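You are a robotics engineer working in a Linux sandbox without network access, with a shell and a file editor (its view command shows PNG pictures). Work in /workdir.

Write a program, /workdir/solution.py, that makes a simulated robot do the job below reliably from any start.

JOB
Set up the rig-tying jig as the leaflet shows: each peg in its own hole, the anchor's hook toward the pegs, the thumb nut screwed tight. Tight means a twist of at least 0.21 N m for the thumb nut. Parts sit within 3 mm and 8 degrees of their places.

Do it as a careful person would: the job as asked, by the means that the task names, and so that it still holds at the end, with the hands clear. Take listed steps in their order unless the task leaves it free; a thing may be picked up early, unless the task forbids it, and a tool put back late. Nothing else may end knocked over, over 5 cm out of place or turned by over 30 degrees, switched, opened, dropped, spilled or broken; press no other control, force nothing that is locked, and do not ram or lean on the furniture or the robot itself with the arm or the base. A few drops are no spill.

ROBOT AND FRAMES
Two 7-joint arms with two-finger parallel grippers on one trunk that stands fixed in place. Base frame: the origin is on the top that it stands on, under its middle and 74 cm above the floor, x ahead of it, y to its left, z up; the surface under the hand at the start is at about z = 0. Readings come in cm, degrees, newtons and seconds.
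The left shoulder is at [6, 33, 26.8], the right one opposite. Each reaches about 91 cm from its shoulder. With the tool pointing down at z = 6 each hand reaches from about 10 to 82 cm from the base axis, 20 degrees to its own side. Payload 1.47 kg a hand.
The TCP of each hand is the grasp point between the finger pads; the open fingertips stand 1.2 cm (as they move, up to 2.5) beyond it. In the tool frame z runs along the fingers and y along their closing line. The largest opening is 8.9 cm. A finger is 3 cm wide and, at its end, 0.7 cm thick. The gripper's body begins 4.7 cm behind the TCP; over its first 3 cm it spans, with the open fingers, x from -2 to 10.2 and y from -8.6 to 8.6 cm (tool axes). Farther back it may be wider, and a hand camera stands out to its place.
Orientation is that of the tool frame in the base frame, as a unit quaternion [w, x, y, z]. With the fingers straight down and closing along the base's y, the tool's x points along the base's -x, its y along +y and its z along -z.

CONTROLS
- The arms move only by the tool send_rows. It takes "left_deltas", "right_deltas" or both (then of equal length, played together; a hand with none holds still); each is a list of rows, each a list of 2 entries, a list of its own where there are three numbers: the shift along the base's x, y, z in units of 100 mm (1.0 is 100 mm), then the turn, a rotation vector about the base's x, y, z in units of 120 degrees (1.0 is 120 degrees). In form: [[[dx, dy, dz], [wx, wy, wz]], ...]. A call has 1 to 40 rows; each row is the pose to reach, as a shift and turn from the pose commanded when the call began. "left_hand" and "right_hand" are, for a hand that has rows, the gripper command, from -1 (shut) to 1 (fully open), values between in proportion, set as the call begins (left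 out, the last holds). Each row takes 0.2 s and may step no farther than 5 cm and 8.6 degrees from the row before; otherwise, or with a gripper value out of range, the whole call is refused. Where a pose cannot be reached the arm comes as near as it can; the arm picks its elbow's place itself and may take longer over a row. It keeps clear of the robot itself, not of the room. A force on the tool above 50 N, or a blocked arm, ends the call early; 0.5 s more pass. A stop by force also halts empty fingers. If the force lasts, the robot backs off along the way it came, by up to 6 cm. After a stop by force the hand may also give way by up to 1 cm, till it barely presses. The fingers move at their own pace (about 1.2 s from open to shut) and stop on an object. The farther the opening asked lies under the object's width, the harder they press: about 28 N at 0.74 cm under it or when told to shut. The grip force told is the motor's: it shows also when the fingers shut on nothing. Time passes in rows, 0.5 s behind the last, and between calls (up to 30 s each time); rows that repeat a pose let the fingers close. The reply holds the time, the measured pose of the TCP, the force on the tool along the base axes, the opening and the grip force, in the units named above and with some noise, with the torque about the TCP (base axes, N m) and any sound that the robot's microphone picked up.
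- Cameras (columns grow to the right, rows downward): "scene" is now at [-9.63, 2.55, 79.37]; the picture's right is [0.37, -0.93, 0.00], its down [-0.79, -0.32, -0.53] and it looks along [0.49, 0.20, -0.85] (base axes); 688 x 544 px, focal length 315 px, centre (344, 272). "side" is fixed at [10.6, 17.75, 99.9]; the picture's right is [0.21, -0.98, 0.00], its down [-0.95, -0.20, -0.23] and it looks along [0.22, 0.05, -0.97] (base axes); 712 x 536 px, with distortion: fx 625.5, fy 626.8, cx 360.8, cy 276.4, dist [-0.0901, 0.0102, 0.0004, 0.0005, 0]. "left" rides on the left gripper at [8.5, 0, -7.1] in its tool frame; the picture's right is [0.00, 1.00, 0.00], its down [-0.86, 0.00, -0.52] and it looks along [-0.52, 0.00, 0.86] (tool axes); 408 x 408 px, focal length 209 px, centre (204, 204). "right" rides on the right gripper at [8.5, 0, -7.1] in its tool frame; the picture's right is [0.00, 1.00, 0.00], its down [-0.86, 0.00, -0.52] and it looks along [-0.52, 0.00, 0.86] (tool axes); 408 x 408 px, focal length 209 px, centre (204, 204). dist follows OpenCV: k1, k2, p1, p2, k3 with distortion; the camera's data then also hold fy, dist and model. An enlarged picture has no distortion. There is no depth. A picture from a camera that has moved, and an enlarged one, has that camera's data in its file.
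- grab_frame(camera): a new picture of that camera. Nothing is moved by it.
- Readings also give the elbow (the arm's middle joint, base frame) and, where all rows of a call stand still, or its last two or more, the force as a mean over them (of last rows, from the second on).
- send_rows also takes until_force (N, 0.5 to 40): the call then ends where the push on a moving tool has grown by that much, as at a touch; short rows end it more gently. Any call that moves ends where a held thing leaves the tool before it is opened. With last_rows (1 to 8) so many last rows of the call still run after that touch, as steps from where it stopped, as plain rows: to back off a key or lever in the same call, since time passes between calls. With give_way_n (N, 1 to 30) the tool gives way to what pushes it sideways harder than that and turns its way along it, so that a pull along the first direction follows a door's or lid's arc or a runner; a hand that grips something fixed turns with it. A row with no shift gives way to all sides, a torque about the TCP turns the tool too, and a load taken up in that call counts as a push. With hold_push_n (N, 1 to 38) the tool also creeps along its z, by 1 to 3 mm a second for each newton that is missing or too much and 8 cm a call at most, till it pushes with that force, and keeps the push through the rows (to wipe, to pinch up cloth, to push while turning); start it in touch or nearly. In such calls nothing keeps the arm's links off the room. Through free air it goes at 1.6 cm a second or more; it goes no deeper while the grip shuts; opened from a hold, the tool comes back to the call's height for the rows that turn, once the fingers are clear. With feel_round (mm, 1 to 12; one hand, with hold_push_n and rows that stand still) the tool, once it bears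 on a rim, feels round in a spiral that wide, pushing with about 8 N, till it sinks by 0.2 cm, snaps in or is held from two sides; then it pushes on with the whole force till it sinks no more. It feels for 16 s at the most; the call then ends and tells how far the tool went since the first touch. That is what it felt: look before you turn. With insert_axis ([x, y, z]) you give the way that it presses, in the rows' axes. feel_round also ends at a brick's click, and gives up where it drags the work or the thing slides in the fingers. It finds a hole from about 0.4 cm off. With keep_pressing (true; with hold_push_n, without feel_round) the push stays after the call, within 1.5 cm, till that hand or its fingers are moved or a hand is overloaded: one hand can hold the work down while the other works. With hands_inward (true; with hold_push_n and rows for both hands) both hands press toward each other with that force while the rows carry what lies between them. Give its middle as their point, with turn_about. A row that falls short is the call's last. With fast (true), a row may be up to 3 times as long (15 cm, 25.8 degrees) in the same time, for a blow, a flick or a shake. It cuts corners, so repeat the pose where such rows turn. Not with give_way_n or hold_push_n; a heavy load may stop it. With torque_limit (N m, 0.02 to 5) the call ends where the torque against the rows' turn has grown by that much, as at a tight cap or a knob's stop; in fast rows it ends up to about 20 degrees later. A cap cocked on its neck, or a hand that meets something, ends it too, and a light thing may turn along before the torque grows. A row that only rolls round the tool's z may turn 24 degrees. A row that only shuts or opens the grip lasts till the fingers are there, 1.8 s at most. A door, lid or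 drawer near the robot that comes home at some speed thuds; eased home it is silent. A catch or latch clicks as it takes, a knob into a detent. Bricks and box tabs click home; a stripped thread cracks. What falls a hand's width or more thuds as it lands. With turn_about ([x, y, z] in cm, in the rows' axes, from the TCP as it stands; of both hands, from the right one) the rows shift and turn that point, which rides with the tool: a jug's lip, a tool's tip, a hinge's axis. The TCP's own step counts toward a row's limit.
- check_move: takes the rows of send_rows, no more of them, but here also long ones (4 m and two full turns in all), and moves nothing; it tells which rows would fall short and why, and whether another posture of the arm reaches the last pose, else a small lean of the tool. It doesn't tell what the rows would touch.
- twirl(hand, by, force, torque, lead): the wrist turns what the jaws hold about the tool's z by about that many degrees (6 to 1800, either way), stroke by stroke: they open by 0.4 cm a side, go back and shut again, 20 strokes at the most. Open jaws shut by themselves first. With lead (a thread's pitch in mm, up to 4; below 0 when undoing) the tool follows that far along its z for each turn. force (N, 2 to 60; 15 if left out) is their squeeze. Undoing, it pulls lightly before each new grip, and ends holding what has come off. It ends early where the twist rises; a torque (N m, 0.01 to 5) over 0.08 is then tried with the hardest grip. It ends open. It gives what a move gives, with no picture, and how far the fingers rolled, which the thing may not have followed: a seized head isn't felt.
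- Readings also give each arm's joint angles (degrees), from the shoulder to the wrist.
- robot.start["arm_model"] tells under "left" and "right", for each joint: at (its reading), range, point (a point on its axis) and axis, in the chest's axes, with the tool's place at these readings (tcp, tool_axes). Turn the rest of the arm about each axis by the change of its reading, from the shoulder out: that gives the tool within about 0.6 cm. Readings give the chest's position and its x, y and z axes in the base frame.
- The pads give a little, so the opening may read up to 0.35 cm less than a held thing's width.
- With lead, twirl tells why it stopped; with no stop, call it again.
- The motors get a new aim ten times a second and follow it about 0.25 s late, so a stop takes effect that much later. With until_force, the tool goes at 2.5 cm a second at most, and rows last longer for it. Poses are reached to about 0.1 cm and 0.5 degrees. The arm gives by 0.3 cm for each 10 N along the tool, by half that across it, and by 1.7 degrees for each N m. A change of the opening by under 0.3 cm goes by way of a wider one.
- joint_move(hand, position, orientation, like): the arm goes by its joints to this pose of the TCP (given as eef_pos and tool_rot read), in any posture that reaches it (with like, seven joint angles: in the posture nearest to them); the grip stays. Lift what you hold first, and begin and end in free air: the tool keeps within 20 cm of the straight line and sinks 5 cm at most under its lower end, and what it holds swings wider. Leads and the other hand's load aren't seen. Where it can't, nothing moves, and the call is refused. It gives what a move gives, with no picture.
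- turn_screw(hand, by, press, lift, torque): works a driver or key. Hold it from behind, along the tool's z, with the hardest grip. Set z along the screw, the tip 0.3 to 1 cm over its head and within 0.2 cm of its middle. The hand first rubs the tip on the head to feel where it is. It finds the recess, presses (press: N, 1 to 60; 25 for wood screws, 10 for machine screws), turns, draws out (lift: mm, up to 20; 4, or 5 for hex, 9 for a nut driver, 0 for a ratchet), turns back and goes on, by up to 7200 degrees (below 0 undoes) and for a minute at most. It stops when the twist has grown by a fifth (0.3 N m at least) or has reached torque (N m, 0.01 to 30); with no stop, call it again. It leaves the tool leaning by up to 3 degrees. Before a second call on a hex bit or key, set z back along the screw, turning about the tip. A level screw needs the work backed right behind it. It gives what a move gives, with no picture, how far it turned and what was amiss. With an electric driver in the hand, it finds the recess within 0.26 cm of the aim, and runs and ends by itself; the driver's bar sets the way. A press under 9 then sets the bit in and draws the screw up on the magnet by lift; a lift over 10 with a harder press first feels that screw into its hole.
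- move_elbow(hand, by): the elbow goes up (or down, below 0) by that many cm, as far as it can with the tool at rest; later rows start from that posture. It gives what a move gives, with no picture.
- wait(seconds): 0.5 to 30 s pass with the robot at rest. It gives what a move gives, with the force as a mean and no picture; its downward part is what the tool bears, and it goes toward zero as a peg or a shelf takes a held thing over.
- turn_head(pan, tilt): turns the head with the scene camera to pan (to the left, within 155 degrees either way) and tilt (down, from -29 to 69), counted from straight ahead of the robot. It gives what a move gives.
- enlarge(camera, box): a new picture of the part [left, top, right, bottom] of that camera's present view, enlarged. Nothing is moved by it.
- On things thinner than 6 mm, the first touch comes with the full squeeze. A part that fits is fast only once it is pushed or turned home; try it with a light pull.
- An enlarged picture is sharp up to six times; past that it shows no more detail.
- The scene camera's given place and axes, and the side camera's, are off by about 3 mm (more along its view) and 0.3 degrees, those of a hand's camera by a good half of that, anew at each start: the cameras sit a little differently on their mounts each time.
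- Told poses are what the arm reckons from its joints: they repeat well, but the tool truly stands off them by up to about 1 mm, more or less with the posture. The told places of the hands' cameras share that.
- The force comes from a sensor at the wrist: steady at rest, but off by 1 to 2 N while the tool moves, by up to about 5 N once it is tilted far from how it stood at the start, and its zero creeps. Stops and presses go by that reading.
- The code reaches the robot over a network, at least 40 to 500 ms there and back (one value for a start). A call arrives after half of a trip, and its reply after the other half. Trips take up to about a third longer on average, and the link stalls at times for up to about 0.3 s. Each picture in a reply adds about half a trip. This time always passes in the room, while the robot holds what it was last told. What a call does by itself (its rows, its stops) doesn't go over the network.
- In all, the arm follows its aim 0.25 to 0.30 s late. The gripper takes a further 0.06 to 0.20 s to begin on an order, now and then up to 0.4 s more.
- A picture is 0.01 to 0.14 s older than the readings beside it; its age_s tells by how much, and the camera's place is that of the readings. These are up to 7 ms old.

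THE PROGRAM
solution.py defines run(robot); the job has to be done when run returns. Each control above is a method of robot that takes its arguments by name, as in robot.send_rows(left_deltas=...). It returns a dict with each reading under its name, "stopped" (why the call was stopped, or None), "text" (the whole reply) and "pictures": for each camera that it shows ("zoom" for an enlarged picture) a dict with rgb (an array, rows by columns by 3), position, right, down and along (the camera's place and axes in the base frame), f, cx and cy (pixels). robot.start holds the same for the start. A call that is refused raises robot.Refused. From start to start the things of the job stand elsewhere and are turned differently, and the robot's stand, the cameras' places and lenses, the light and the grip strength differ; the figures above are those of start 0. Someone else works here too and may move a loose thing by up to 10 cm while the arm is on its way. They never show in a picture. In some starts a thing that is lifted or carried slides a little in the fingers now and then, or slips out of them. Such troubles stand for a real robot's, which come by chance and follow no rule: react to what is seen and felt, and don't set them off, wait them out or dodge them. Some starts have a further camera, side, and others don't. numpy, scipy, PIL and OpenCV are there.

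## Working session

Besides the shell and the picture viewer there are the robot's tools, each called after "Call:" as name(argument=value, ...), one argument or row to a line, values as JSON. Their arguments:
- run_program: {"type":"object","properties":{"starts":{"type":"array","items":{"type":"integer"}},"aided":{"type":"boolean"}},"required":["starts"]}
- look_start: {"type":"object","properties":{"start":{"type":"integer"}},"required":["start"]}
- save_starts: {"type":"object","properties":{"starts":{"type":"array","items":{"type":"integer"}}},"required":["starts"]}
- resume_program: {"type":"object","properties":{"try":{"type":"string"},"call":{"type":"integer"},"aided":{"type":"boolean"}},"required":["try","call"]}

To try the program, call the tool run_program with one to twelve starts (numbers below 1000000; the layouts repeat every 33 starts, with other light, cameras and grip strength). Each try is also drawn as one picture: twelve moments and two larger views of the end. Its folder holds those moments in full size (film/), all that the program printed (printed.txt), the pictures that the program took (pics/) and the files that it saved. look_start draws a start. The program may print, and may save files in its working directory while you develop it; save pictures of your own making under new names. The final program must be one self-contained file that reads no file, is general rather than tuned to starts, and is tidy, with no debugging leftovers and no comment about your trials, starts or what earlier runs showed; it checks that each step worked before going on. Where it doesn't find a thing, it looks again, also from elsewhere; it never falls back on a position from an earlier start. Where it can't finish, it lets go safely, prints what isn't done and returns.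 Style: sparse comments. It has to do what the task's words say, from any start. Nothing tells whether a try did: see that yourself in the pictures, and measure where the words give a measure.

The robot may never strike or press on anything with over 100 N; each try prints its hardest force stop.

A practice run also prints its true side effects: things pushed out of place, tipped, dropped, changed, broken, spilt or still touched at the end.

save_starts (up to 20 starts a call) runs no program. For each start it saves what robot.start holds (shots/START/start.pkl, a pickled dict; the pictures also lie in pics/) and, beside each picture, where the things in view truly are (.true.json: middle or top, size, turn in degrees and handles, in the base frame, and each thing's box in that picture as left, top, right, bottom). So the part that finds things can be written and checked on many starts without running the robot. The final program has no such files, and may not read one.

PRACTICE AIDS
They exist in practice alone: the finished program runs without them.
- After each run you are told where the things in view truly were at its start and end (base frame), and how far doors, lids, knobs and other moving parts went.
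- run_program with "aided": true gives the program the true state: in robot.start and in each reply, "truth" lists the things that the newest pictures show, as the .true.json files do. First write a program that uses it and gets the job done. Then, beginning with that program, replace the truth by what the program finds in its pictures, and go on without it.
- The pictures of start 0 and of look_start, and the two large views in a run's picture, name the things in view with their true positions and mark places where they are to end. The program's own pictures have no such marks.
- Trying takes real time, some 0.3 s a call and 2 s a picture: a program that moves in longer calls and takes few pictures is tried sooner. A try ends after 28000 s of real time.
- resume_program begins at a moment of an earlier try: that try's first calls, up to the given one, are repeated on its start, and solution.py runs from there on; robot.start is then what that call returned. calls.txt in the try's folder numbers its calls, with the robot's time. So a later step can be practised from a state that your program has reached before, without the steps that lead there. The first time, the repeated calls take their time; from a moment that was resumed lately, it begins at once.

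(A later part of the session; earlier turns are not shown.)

```bash
cd /workdir && cat src/g_eyes.py
```

```text
# ---------------------------------------------------------------- looking

SURE = 6.5


def blocked(points, eye, group, margin):
    """Which points have one of the balls between them and the eye."""
    way = (eye - points)[:, None]
    offset = group[:, :3] - points[:, None]
    share = np.clip(np.sum(offset * way, -1) / np.sum(way * way, -1), 0, 1)
    miss = np.linalg.norm(offset - share[..., None] * way, axis=-1) - group[:, 3]
    return ((miss < margin) & (np.linalg.norm(group[:, :3] - eye, axis=1) > 14)).any(1)


class Eyes:
    """Takes pictures and keeps the bench up to date with them."""

    def __init__(self, rig, bench):
        self.rig, self.bench = rig, bench
        self.full = {camera: View.of(rig.now["pictures"][camera]) for camera in ("scene", *HANDS)}
        self.lens = {hand: inverse(rig.pose(hand)) @ self.full[hand].pose for hand in HANDS}
        self.calibrations = {camera: UNCALIBRATED for camera in self.full}
        self.phantoms = []

    def camera(self, hand, tool):
        view = copy.copy(self.full[hand])
        view.pose = tool @ self.lens[hand]
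        return view

    def zoom(self, camera, corner, size):
        corner = np.clip(corner, 0, self.full[camera].size - size)
        reply = self.rig.call("enlarge", camera=camera, box=[int(edge) for edge in (*corner, *(corner + size))])
        return View.of(reply["pictures"]["zoom"], self.calibrations[camera])

    def look(self, hand, point, reach):
        """An enlarged picture from the hand of what lies within reach of a point."""
        view = self.camera(hand, self.rig.pose(hand))
        half = int(np.clip(1.1 * reach * view.scale(point), view.size.min() / 12, view.size.min() / 2))
        return self.zoom(hand, view.pixels(point).astype(int) - half, 2 * half)

    def mosaic(self, points, times=5):
        """Enlarged pictures from the head of the region round these points, joined into one."""
        full, calibration = self.full["scene"], self.calibrations["scene"]
        pixels = full.pixels(points)
        low, high = np.maximum(pixels.min(0), 0).astype(int), np.minimum(pixels.max(0), full.size).astype(int)
        if (high - low).min() < 10:
            raise Trouble("that place is out of the picture")
        size, tile = tuple((high - low) * times), full.size // times
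        whole = View(np.zeros((*size[::-1], 3), np.uint8), full.pose @ calibration.mount, full.focal * times,
                     (full.centre + 0.5 - low) * times - 0.5, calibration)
        whole.valid[:] = 0
        hull = cv2.convexHull(pixels.astype(np.float32))
        for corner in itertools.product(*map(range, low, high, tile - 2)):
            if cv2.intersectConvexConvex(hull, np.float32(corner + tile * [[0, 0], [1, 0], [1, 1], [0, 1]]))[0] > 60:
                piece = self.zoom("scene", np.array(corner) - 1, tile)
                warp = whole.lens @ inverse(piece.lens)
                there = cv2.warpPerspective(piece.valid, warp, size, flags=cv2.INTER_NEAREST) > 0
                whole.rgb[there] = cv2.warpPerspective(piece.rgb, warp, size, borderMode=cv2.BORDER_REPLICATE)[there]
                whole.valid[there] = 1
        return whole

    def region(self, xs, ys, zs):
        return carry(self.bench.jig, list(itertools.product(xs, ys, zs)))

    def fingers(self, hand):
        opening = self.rig.opening(hand)
        solids = [box((3.3, 1.5, 6), (0, side * (opening / 2 + 0.78), finger_tip(opening) - 2.97)) for side in (1, -1)]
        return moved(solids + [box((5.8, 12, 4), (0, 0, -6.6))], self.rig.pose(hand))

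    def find_jig(self):
        for pan, tilt in ((0, 60), (35, 55), (-35, 55), (0, 45)):
            self.rig.call("turn_head", pan=pan, tilt=tilt)
            self.rig.call("wait", seconds=0.5)
            self.full["scene"] = View.of(self.rig.call("grab_frame", camera="scene")["pictures"]["scene"])
            try:
                self.bench.jig = glimpse_jig(self.full["scene"])
                view = self.mosaic(self.region((-21, 21), (-9, 9), (2, 5)), 3)
                seen = [fit_jig(view, self.bench.jig @ turn(Z, yaw), 2.5, np.arange(-4, 4.1, 0.5)) for yaw in (0, 180)]
            except Trouble:
                continue
            pose, share = max(seen, key=lambda fitted: fitted[1])
            if share > 0.55:
                self.bench.jig = frame(pose[:3, 3] * [1, 1, 0], Z, pose[:3, 0])
                return view
        raise Trouble("the jig was not found")

    def calibrate_hand(self, hand):
        """Looks at the jig from three sides, turning only the wrist."""
        rig, ways = self.rig, []
        for x, yaw in itertools.product((-6, 0, 6), range(0, 360, 15)):
            tool = self.bench.jig @ shift(x, 0, 14) @ turn(Z, yaw) @ DOWN
            way = rig.roomy_posture(hand, tool, EASY * [1, 1, 1, 1, 1, 1, 0] - [0, 0, 0, 0, 0, 0, 120])
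            if way and way.joints[6] < -100:
                ways.append((way.cost + abs(x) / 30, tool, way.joints))
        if not ways:
            raise Trouble(f"the {hand} hand does not reach over the jig")
        _, tool, joints = min(ways, key=lambda way: way[0])
        sense = np.sign(rig.arms[hand].axis[6] @ rig.arms[hand].tool[:3, 2])
        views, covers = [], []
        for roll in (0, 120, 240):
            if not rig.go(hand, tool @ turn(Z, sense * roll), joints + [0, 0, 0, 0, 0, 0, roll]):
                raise Trouble(f"the {hand} hand does not get over the jig")
            rig.set_opening(hand, FULL_OPENING)
            views.append(self.look(hand, tool[:3, 3] - 11 * Z, 9))
            covers.append(self.fingers(hand))
        self.calibrations[hand] = calibrate(views, covers, self.bench.jig, [0.2] * 6, [1, 1, 0.02, 0.1, 0.1, 2])
        mean = np.mean([known.jig for known in self.calibrations.values() if known is not UNCALIBRATED], 0)
        self.bench.jig = frame(mean[:3, 3], Z, mean[:3, 0])

    def jig_for(self, hand):
        """The jig's pose as this arm reckons it."""
        return self.bench.jig if self.calibrations[hand] is UNCALIBRATED else self.calibrations[hand].jig

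    def calibrate_head(self, view):
        self.calibrations["scene"] = calibrate([view], [()], self.bench.jig, [0.35] * 6, [0.02] * 3 + [0.05] * 3)

    def viewpoint(self, point, distance_to, cells, leans, yaws):
        """The hand and pose from which most of the cells round a point are seen."""
        rig, options = self.rig, []
        for hand, yaw, lean in itertools.product(HANDS, yaws, leans):
            tool = turn(Z, yaw) @ DOWN @ turn(Y, lean)
            lens = tool @ self.lens[hand]
            tool[:3, 3] = point - distance_to * unit(lens[:3, :3] @ [0, -0.28, 1]) - lens[:3, 3]
            tool = rig.hover(hand, tool)
            way = rig.roomy_posture(hand, tool, EASY if rig.is_parked(hand) else rig.joints(hand))
            if way and tool[0, 3] > 8 and solid_gap(carry_balls(tool, HAND_BALLS), self.bench.room()) > 1.5:
                view = self.camera(hand, tool)
                body = np.vstack([MAST, rig.parked[other_hand(hand)], *rig.arms[hand].body(way.joints)[:7]])
                seen = (np.abs(view.pixels(cells) / view.size - [0.5, 0.35]) < 0.24).all(1)
                seen &= ~blocked(cells, view.eye, body, 1.0)
                merit = np.log(seen.sum() + 0.1) - 0.15 * way.cost - 0.3 * rig.is_parked(hand)
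                options.append(SimpleNamespace(merit=merit, hand=hand, tool=tool, joints=way.joints, seen=seen))
        return max(options, key=lambda option: option.merit, default=None)

    def visit(self, point, distance_to, cells=None, leans=(20, 0, -15), yaws=range(0, 360, 30)):
        """Brings an open hand to where its camera sees a point."""
        for _ in range(4):
            viewpoint = self.viewpoint(point, distance_to, point[None] if cells is None else cells, leans, yaws)
            if viewpoint and self.rig.go(viewpoint.hand, viewpoint.tool, viewpoint.joints):
                self.rig.set_opening(viewpoint.hand, FULL_OPENING)
                return viewpoint
            distance_to, leans = distance_to + 3, (20, 0, -15, -30)
        raise Trouble("no hand gets to where it would see that place")

    def wide_look(self, hand):
        size = self.full[hand].size
        return self.zoom(hand, (size * [0.2, 0.05]).astype(int), (size * 0.6).astype(int))

    def read_leaflet(self):
        plan, facing = {}, [heading(self.bench.jig[:3, 1])]
        for points in (self.region((-2, 25), (22, 30), (0, 12)), self.region((-35, 35), (20, 42), (0, 28))):
            with suppress(Trouble):
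                plan = plan or read_plan(self.mosaic(points))
        for point in self.region((12, 0, -12), [26], [5]):
            with suppress(Trouble):
                plan = plan or read_plan(self.wide_look(self.visit(point, 26, leans=(-25,), yaws=facing).hand))
        if not plan:
            raise Trouble("the leaflet could not be read")
        return plan

    def spot(self, view, cover=()):
        """Adds the loose parts that a view shows to those known, as many of each kind as are needed."""
        bench, body = self.bench, self.rig.body()
        found = list(bench.loose)

        @cache
        def cues(paint):
            pixels = seeds(view, bench, paint)
            return pixels[~blocked(view.on_level(pixels, 2.0), view.eye, body, -0.7)][:14]

        for kind in {seat.kind: None for seat in bench.seats if not seat.filled}:
            pixels = [pixel for paint in kind.faces if paint not in ("green", "white") for pixel in cues(paint)]
            for pixel in pixels + (rings(view, bench, cover) if kind is DISC else []):
                known = [where(part) for part in found if part.kind is kind and part.edges > 0.7 and part.paint > 0.6]
                if all(np.linalg.norm(view.pixels(at) - pixel) > kind.radius * view.scale(at) for at in known):
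                    with suppress(Trouble):
                        found.append(identify(view, bench, kind, pixel, 2.2, cover))
        bench.loose, fixed = [], bench.fitted() + [SimpleNamespace(kind=Shape([SPINDLE]), pose=bench.jig)]
        for part in sorted(filter(plausible, found), key=lambda part: -part.score):
            doubts = sum(kind is part.kind and np.linalg.norm(at - where(part)) < 2 for kind, at in self.phantoms)
            doubts += bench.off_board(where(part)) > 12
            clear = not any(overlap(part, other) for other in bench.loose + ([] if part.seat else fixed))
            if clear and bench.missing(part.kind) > 0 and part.score > SURE + 4 * (doubts - 1):
                bench.loose.append(part)

    def search(self, kinds):
        """Looks from the head, and with a hand where needed, ever more widely till none of these kinds is missing."""
        rig, bench, head = self.rig, self.bench, self.full["scene"]
        rig.park_both()
        cells = self.region(np.arange(-60, 61, 3), np.arange(-36, 40, 3), [1.5])
        cells = cells[bench.within(cells) & (cells[:, 0] > 2)]
        cells = cells[np.linalg.norm(cells[:, None] - rig.body()[:, :3], axis=-1).min(1) > 8]
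        blind = blocked(cells, head.eye, rig.body(), 1.5) | ~head.shows(head.pixels(cells))
        off_board = np.maximum(bench.off_board(cells) - 4, 0)
        likely = np.exp(-off_board / 3)
        bench.loose = [part for part in bench.loose if blocked(where(part)[None], head.eye, rig.body(), 1.5)[0]]
        self.spot(self.mosaic(self.region((-50, 50), (-27, 22), (0, 4))))
        self.explore(kinds, cells, likely * blind * (off_board < 9), SURE)
        for xs, ys in (((44, 64), (-38, 42)), ((-64, -44), (-38, 42)), ((-46, 46), (-38, -24)), ((-46, 46), (20, 42))):
            if any(bench.missing(kind) > 0 for kind in kinds):
                rig.park_both()
                with suppress(Trouble):
                    self.spot(self.mosaic(self.region(xs, ys, (0, 4))))
        self.explore(kinds, cells, np.where(off_board < 14, likely, 0.01 * blind), 0.0)

    def explore(self, kinds, cells, odds, least):
        """Looks at cells with a hand, the likeliest first, till parts of these kinds are found with this score."""
        while odds.any() and any(self.bench.missing(kind, least) > 0 for kind in kinds):
            cells, odds = cells[odds > 0], odds[odds > 0]
            point = cells[(np.exp(-np.sum((cells[:, None] - cells) ** 2, -1) / 120) @ odds).argmax()]
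            odds = odds * (np.linalg.norm(cells - point, axis=1) > 4)
            with suppress(Trouble):
                viewpoint = self.visit(point, 28, cells)
                odds = odds * ~viewpoint.seen
                self.spot(self.wide_look(viewpoint.hand), self.fingers(viewpoint.hand))

    def refresh(self, hand, part):
        """Looks closely at a loose part; where it has gone, looks round for it."""
        kind, before = part.kind, where(part)
        if part.seat:
            seen = self.check_seat(hand, part.seat)
        else:
            view = self.look(hand, before, kind.radius + 2)
            seen = identify(view, self.bench, kind, view.pixels(before), 1.5, self.fingers(hand), [part.pose])
        if plausible(seen) or (seen.edges > 0.6 and np.linalg.norm(where(seen) - before) < 0.4):
            vars(part).update(vars(seen), pose=kind.nearest(seen.pose, part.pose), close=True)
            return
        self.doubt(part)
        self.glance(hand, before)
        raise Trouble(f"the {kind.name} is not where it was")

    def glance(self, hand, point):
        self.spot(self.look(hand, point, 13), self.fingers(hand))

    def doubt(self, part):
        self.bench.forget(part)
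        self.phantoms.append((part.kind, where(part)))

    def jig_here(self, hand, point, cover):
        """The jig's pose near a point as the hand's camera has it; the plate has a little play between its cleats."""
        jig, view = self.jig_for(hand), self.look(hand, point, 8)
        cover = cover + [solid for part in self.bench.fitted() for solid in moved(part.kind.solids, part.pose)]
        belief = staying(jig, carry(inverse(jig), point), np.eye(3), [0.15, 0.15, 0.08, 0.05, 0.05, 0.3])
        poses = [fit(view, JIG, shift(*step) @ jig, belief, cover) for step in 0.25 * np.array([0 * X, X, -X, Y, -Y])]
        merits = [match(view, JIG, pose, 0.1, cover).share - 0.03 * np.linalg.norm(belief(pose)) for pose in poses]
        return poses[np.argmax(merits)] if max(merits) > 0.45 else jig

    def check_seat(self, hand, seat):
        """Sees whether a seat's part sits in it, and if not, how it stands there."""
        kind, cover, pose = seat.kind, self.fingers(hand), self.bench.jig @ seat.pose
        jig = self.jig_here(hand, pose[:3, 3], cover + moved(kind.solids, pose))
        pose, cover, found = jig @ seat.pose, cover + moved([PLATE], jig), []
        near = close_up(self.look(hand, carry(pose, kind.middle), kind.radius + 2.5), kind, carry(pose, kind.middle))
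        yaws = [0] if kind.round else range(0, 360 // len(kind.twins), 90)
        for lift, yaw in itertools.product(np.arange(0, seat.entry - seat.pose[2, 3] + 0.3, 0.45), yaws):
            start = pose @ shift(z=lift) @ turn(Z, yaw)
            upright = staying(start, 0 * Z, np.eye(3), [0.08, 0.08, 0.3, 1, 1, 3])
            found.append(judge(near, kind, fit(near, kind, start, upright, cover), cover))
            found[-1].score -= 0.1 * abs(found[-1].score) * bool(lift or yaw)
        seen = max(found, key=lambda sighting: sighting.score)
        seen.seat = seat
        seen.home = plausible(seen) and seen.pose[2, 3] < pose[2, 3] + 0.3 and likeness(kind, seen.pose, pose) < 7
        return seen

    def review(self, seat, hand=None):
        """Checks a seat, from where a hand is or from nearby; what seems amiss is looked at from other sides."""
        point, yaws = carry(self.bench.jig @ seat.pose, seat.kind.middle), np.arange(0, 360, 30)
        for _ in range(3):
            hand = hand or self.visit(point, 18, leans=(-12,), yaws=yaws).hand
            seen = self.check_seat(hand, seat)
            if seen.home:
                break
            hand, yaws = None, yaws[np.abs(wrap(yaws + 90 - heading(self.rig.pose(hand)[:3, 1]))) > 50]
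        return seen


def overlap(part, other):
    return min(distance(solid, carry(part.pose, part.kind.edge[::3] * 0.7 + part.kind.middle * 0.3)).min()
               for solid in moved(other.kind.solids, other.pose)) < 0
```

```bash
cd /workdir && cat src/h_job.py
```

```text
# ---------------------------------------------------------------- the job

TRIES = 20
ABOVE_ENTRY, WASHER_DROP, NUT_REST = 0.7, 0.6, 0.8
TWIST = 1.45 * TIGHT
FLUSH_SQUEEZE = 0.27


class Job:
    """Brings the parts to their seats one by one, checking each step."""

    def __init__(self, robot):
        self.bench = Bench()
        self.rig = Rig(robot, self.bench)
        self.eyes = Eyes(self.rig, self.bench)
        self.planner = Planner(self.rig, self.bench)
        self.hold = None

    def prepare(self):
        eyes = self.eyes
        self.rig.park_both()
        view = eyes.find_jig()
        for hand in HANDS:
            try:
                eyes.calibrate_hand(hand)
            except Trouble as trouble:
                print(f"The {hand} camera keeps its given place: {trouble}.")
        eyes.calibrate_head(view)
        self.rig.park_both()
        self.bench.seats = seats(eyes.read_leaflet())

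    def approach(self, part, seat):
        """Brings an open hand over a part; gives the plan as a close look corrects it, or None if there is no grip."""
        rig, planner, eyes = self.rig, self.planner, self.eyes
        for _ in range(10):
            plan = planner.taking(part, seat)
            if not plan and part.close:
                return None
            if not plan:
                eyes.refresh(eyes.visit(where(part), 20).hand, part)
            elif rig.go(plan.hand, plan.above, plan.joints):
                rig.set_opening(plan.hand, max(plan.grip.opening, plan.grip.width + 1.6))
                before = part.pose
                eyes.refresh(plan.hand, part)
                tool = part.pose @ inverse(before) @ plan.tool
                close = (apart(tool, plan.tool) < [1.0, 6]).all()
                if close and planner.is_clear(part, tool, plan.grip, placing=False, slack=plan.slack):
                    if rig.opening(plan.hand) > plan.grip.opening + 0.3:
                        rig.set_opening(plan.hand, plan.grip.opening)
                    if rig.can_slide(plan.hand, tool):
                        plan.tool = tool
                        return plan
                    planner.shunned.append((plan.hand, plan.tool))
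        raise Trouble(f"no grip on the {part.kind.name} held up at a close look")

    def push(self, part):
        """Pushes a part out of a tight place with the fingertips."""
        rig, plan = self.rig, self.planner.pushing(part)
        if not plan:
            self.forgive()
            self.bench.forget(part)
            raise Trouble(f"the {part.kind.name} can't be taken where it lies")
        hand, end = plan.hand, shift(*plan.way) @ plan.tool
        self.planner.shunned.append((hand, plan.tool))
        if not rig.go(hand, plan.above, plan.joints):
            raise Trouble(f"the hand did not get behind the {part.kind.name}")
        rig.set_opening(hand, 0.1)
        if not rig.can_slide(hand, plan.tool, end) or not rig.slide(hand, plan.tool, step=0.35, until_force=5):
            raise Trouble(f"the fingers did not get behind the {part.kind.name}")
        rig.slide(hand, end, step=0.15, until_force=8)
        part.pose, part.close = shift(*(rig.pose(hand) - plan.tool)[:3, 3] * [0.9, 0.9, 0]) @ part.pose, False
        rig.slide(hand, shift(*-0.3 * unit(plan.way)) @ rig.pose(hand))
        self.eyes.refresh(self.eyes.visit(where(part), 20).hand, part)

    def make_room(self, part):
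        """Sets aside a loose part that may be in the fingers' way, or else pushes the part itself into the open."""
        for other in self.bench.loose:
            plan = other is not part and np.linalg.norm(where(other) - where(part)) < 6.5 and self.approach(other, None)
            if plan:
                self.take(other, plan)
                return self.set_down()
        self.push(part)

    def take(self, part, plan):
        rig, hand, kind, grip = self.rig, plan.hand, part.kind, copy.copy(plan.grip)
        rig.settle(hand, shift(z=rig.pose(hand)[2, 3] - plan.tool[2, 3]) @ plan.tool, 1)
        rig.slide(hand, plan.tool, step=0.35, until_force=6)
        if apart(rig.pose(hand), plan.tool)[0] > 0.4:
            self.planner.shunned.append((hand, plan.tool))
            raise Trouble(f"the fingers met something on their way to the {kind.name}")
        if grip.cost > 1:
            rig.settle(hand, plan.tool, 2)
        if grip.flush:  # a washer that lies flat is held only by the very tips, and only if pinched lightly
            rig.slide(hand, shift(z=-0.6) @ rig.pose(hand), step=0.05, until_force=3)
        rig.set_opening(hand, grip.width - (FLUSH_SQUEEZE if grip.flush else kind.squeeze))
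        if not rig.squeezing(hand):
            self.eyes.doubt(part)
        if not rig.squeezing(hand) or not -0.55 < rig.opening(hand) - grip.width < 0.35:
            rig.set_opening(hand, max(grip.opening, rig.opening(hand) + 0.7))
            self.planner.shunned.append((hand, plan.tool))
            raise Trouble(f"the fingers did not close well on the {kind.name}")
        grip.pose = inverse(rig.pose(hand)) @ plan.tool @ grip.pose
        grip.pose[1, 3] = plan.grip.pose[1, 3]
        self.hold = SimpleNamespace(hand=hand, part=part, kind=kind, grip=grip)
        self.bench.forget(part)
        if not kind.flat:
            self.inspect(lifted=False)
        if kind is NUT and distance(SPINDLE, carry(inverse(self.bench.jig), where(part))) < 0.5:
            self.unscrew(hand)
        rig.rise(hand)
        self.inspect()

    def held_pose(self):
        return self.rig.pose(self.hold.hand) @ self.hold.grip.pose

    def inspect(self, lifted=True):
        """Sees how the part sits in the fingers; tells whether it showed clearly."""
        hold, rig = self.hold, self.rig
        if not rig.squeezing(hold.hand):
            raise Trouble(f"the {hold.kind.name} slipped out of the fingers")
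        view = self.eyes.look(hold.hand, carry(self.held_pose(), hold.kind.middle), hold.kind.radius + 1.5)
        cover = self.eyes.fingers(hold.hand) + self.bench.things()
        rig.load[hold.hand] = load_of(hold.kind, hold.grip.pose)
        try:
            seen = in_hand(view, hold.kind, rig.pose(hold.hand), hold.grip.pose, cover, lifted)
        except Trouble:
            return False
        if seen.edges > 0.4 and (not lifted or (apart(seen.pose, self.held_pose()) > [0.15, 1.5]).any()):
            hold.grip.pose = inverse(rig.pose(hold.hand)) @ seen.pose
        return seen.edges > 0.4

    def carry_to(self, goal):
        """Brings the held part over the best of a goal's poses and gives that one."""
        hold, rig, planner = self.hold, self.rig, self.planner
        for _ in range(8):
            way = planner.placing(hold.hand, hold.part, hold.grip, goal, rig.joints(hold.hand))
            if not way:
                break
            if rig.go(hold.hand, way.above, way.joints):
                self.inspect()
                tool = way.target @ inverse(hold.grip.pose)
                close = (apart(tool, way.tool) < [1.0, 5]).all()
                if close and planner.is_clear(hold.part, tool, hold.grip, placing=True):
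                    if rig.can_slide(hold.hand, tool):
                        return way.target
                    planner.shunned.append((hold.hand, way.tool))
        raise Trouble(f"the {hold.kind.name} can't be put there as it is held")

    def let_go(self):
        hold, self.hold = self.hold, None
        self.rig.load[hold.hand] = NO_LOAD
        self.rig.set_opening(hold.hand, hold.grip.opening)
        self.rig.rise(hold.hand)

    def set_down(self):
        """Puts the held part gently on a free place of the mat."""
        hold, rig = self.hold, self.rig
        target = self.carry_to(self.planner.stopover(hold.part))
        tool = target @ inverse(hold.grip.pose)
        rig.slide(hold.hand, shift(z=1.0) @ tool, step=0.5, until_force=6)
        rig.slide(hold.hand, shift(z=-0.5) @ tool, step=0.06, until_force=3)
        vars(hold.part).update(pose=shift(z=MAT_TOP - hold.kind.lowest(target)) @ target, close=False, seat=None)
        self.bench.loose.append(hold.part)
        self.let_go()

    def aim(self, seat):
        """Holds the part just over its seat, by sight; gives the height of its foot when it is home."""
        hold, rig, eyes = self.hold, self.rig, self.eyes
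        jig, raised = eyes.jig_for(hold.hand), seat.pose @ shift(z=seat.entry - seat.pose[2, 3] + ABOVE_ENTRY)

        def tool():
            return hold.kind.nearest(jig @ raised, self.held_pose()) @ inverse(hold.grip.pose)

        for _ in range(3):
            rig.slide(hold.hand, tool(), step=0.5, until_force=6)
            if not self.inspect():
                raise Trouble(f"the {hold.kind.name} does not sit in the fingers as it should")
            cover = eyes.fingers(hold.hand) + moved(hold.kind.solids, self.held_pose())
            jig = eyes.jig_here(hold.hand, carry(jig, raised[:3, 3]), cover)
            if (apart(rig.pose(hold.hand), tool()) < [0.5, 3]).all():
                break
        rig.settle(hold.hand, tool(), 4)
        return (jig @ seat.pose)[2, 3]

    def insert(self, seat):
        """Lowers the held part into its seat, feeling for the hole if it meets the rim."""
        hold, rig = self.hold, self.rig
        rest = WASHER_DROP if hold.kind.flat else NUT_REST if hold.kind is NUT else 0.0
        beyond, push = (0.0, 4) if hold.kind.flat else (0.5, 9)

        def to_go():
            return self.held_pose()[2, 3] - home - rest

        def lower(force):
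            rig.slide(hold.hand, shift(z=-to_go() - beyond) @ rig.pose(hold.hand), step=0.1, until_force=force)

        for _ in range(3):
            home = self.aim(seat)
            lower(0.7 * push)
            if to_go() > (0.4 if hold.kind.flat else 0.15):
                rig.stay(hold.hand, hold_push_n=push, feel_round=4, insert_axis=[0, 0, -1])
                if to_go() > 0.15:
                    lower(push + 1)
            if to_go() < (0.2 if hold.kind is NUT else 0.4):
                return
            clear = max(seat.entry + ABOVE_ENTRY - self.held_pose()[2, 3], 0.3)
            rig.slide(hold.hand, shift(z=clear) @ rig.pose(hold.hand), step=0.3)
        raise Trouble(f"the {hold.kind.name} did not go into its place")

    def screw(self, seat):
        """Turns the nut down; tells whether the twist rose to where it is tight."""
        rig, hand, tip = self.rig, self.hold.hand, finger_tip(self.hold.grip.width)
        tips = carry(rig.pose(hand), tip * Z) * [1, 1, 0] + (seat.pose[2, 3] + 0.65) * Z
        rig.load[hand] = NO_LOAD
        for angle in (360, *[1440] * 7):
            stopped = rig.call("twirl", hand=hand, by=angle, lead=THREAD_LEAD, torque=TWIST)["stopped"]
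            if "torque asked" in (stopped or ""):
                return True
            rig.slide(hand, frame(tips + tip * Z, -Z, rig.pose(hand)[:3, 0]), step=0.1, until_force=6)
        return False

    def unscrew(self, hand):
        for _ in range(6):
            self.rig.call("twirl", hand=hand, by=-1440, lead=-THREAD_LEAD, torque=2 * TWIST)
            if self.rig.squeezing(hand):
                return
        raise Trouble("the thumb nut did not come off")

    def confirm(self, seat, hand=None):
        """Looks whether a seat's part is home; one that sits there wrongly counts as loose."""
        seat.filled = False
        seen = self.eyes.review(seat, hand)
        seat.filled = bool(seen.home and seat.tight)
        self.bench.loose = [part for part in self.bench.loose if part.seat is not seat]
        if not seat.filled and plausible(seen):
            self.bench.loose.append(seen)

    def fill(self, seat, attempt):
        """One attempt to bring a part to its seat, or at least to where it can be taken better."""
        bench, kind = self.bench, seat.kind
        if seat.tried and bench.missing(kind) > 0:
            self.confirm(seat)
        if seat.filled:
            return
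        if not any(part.kind is kind for part in bench.loose):
            self.eyes.search([kind] if attempt else [other.kind for other in bench.seats])
        parts = [part for part in bench.loose if part.kind is kind]
        if not parts:
            self.eyes.phantoms.clear()
            raise Trouble(f"the {kind.name} was not found")
        point = carry(bench.jig, seat.pose[:3, 3])
        part = min(parts, key=lambda part: np.linalg.norm(where(part) - point) - 50 * part.pose[2, 2])
        plan = self.approach(part, seat)
        if not plan:
            return self.make_room(part)
        self.take(part, plan)
        if not plan.goal.seat:
            return self.set_down()
        try:
            self.carry_to(plan.goal)
            seat.tried = True
            self.insert(seat)
        except Trouble:
            seat.misses += 1
            raise
        if kind is NUT:
            seat.tight = self.screw(seat)
        self.let_go()
        self.confirm(seat, plan.hand)

    def forgive(self):
        """Lets the poses that failed be tried again."""
        self.planner.shunned.clear()
        self.rig.refused = {hand: [] for hand in HANDS}

    def recover(self):
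        """Leaves both hands empty and over the work."""
        rig, hold = self.rig, self.hold
        for _ in range(2):
            try:
                if self.hold and rig.squeezing(hold.hand):
                    rig.rise(hold.hand)
                    self.set_down()
            except Trouble:
                self.forgive()
        while self.hold and rig.squeezing(hold.hand) and rig.slide(
                hold.hand, shift(z=-8) @ rig.pose(hold.hand), step=0.25, until_force=4):
            pass
        if self.hold:
            below = self.held_pose()[:3, 3] * [1, 1, 0] + 2 * Z
            self.let_go()
            if not any(seat.tried and not seat.filled for seat in self.bench.seats):
                self.eyes.glance(hold.hand, below)
        for hand in HANDS:
            rig.rise(hand)

    def complete(self, seat):
        for attempt in range(TRIES):
            try:
                self.fill(seat, attempt)
            except Trouble as trouble:
                print(f"Trying again: {trouble}.")
                with suppress(Trouble):
                    self.recover()
            if seat.filled:
                return self.forgive()
        raise Trouble(f"the {seat.kind.name} could not be fitted")

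    def work(self):
        self.prepare()
        for _ in range(3):
            for seat in self.bench.seats:
                if not seat.filled:
                    self.complete(seat)
            for seat in self.bench.seats:
                if seat.entry == PLATE_TOP or seat.kind is NUT:
                    with suppress(Trouble):
                        self.confirm(seat)
            if all(seat.filled for seat in self.bench.seats):
                return
        raise Trouble("not all parts stayed in their places")


def run(robot):
    job = Job(robot)
    try:
        job.work()
        print("The jig is set up.")
    except Trouble as trouble:
        left = ", ".join(seat.kind.name for seat in job.bench.seats if not seat.filled)
        print(f"Stopped because {trouble}. Not done: {left or 'the whole jig'}.")
    try:
        job.recover()
        job.rig.park_both()
    except Trouble as trouble:
        print(f"The hands could not be parked: {trouble}.")
```

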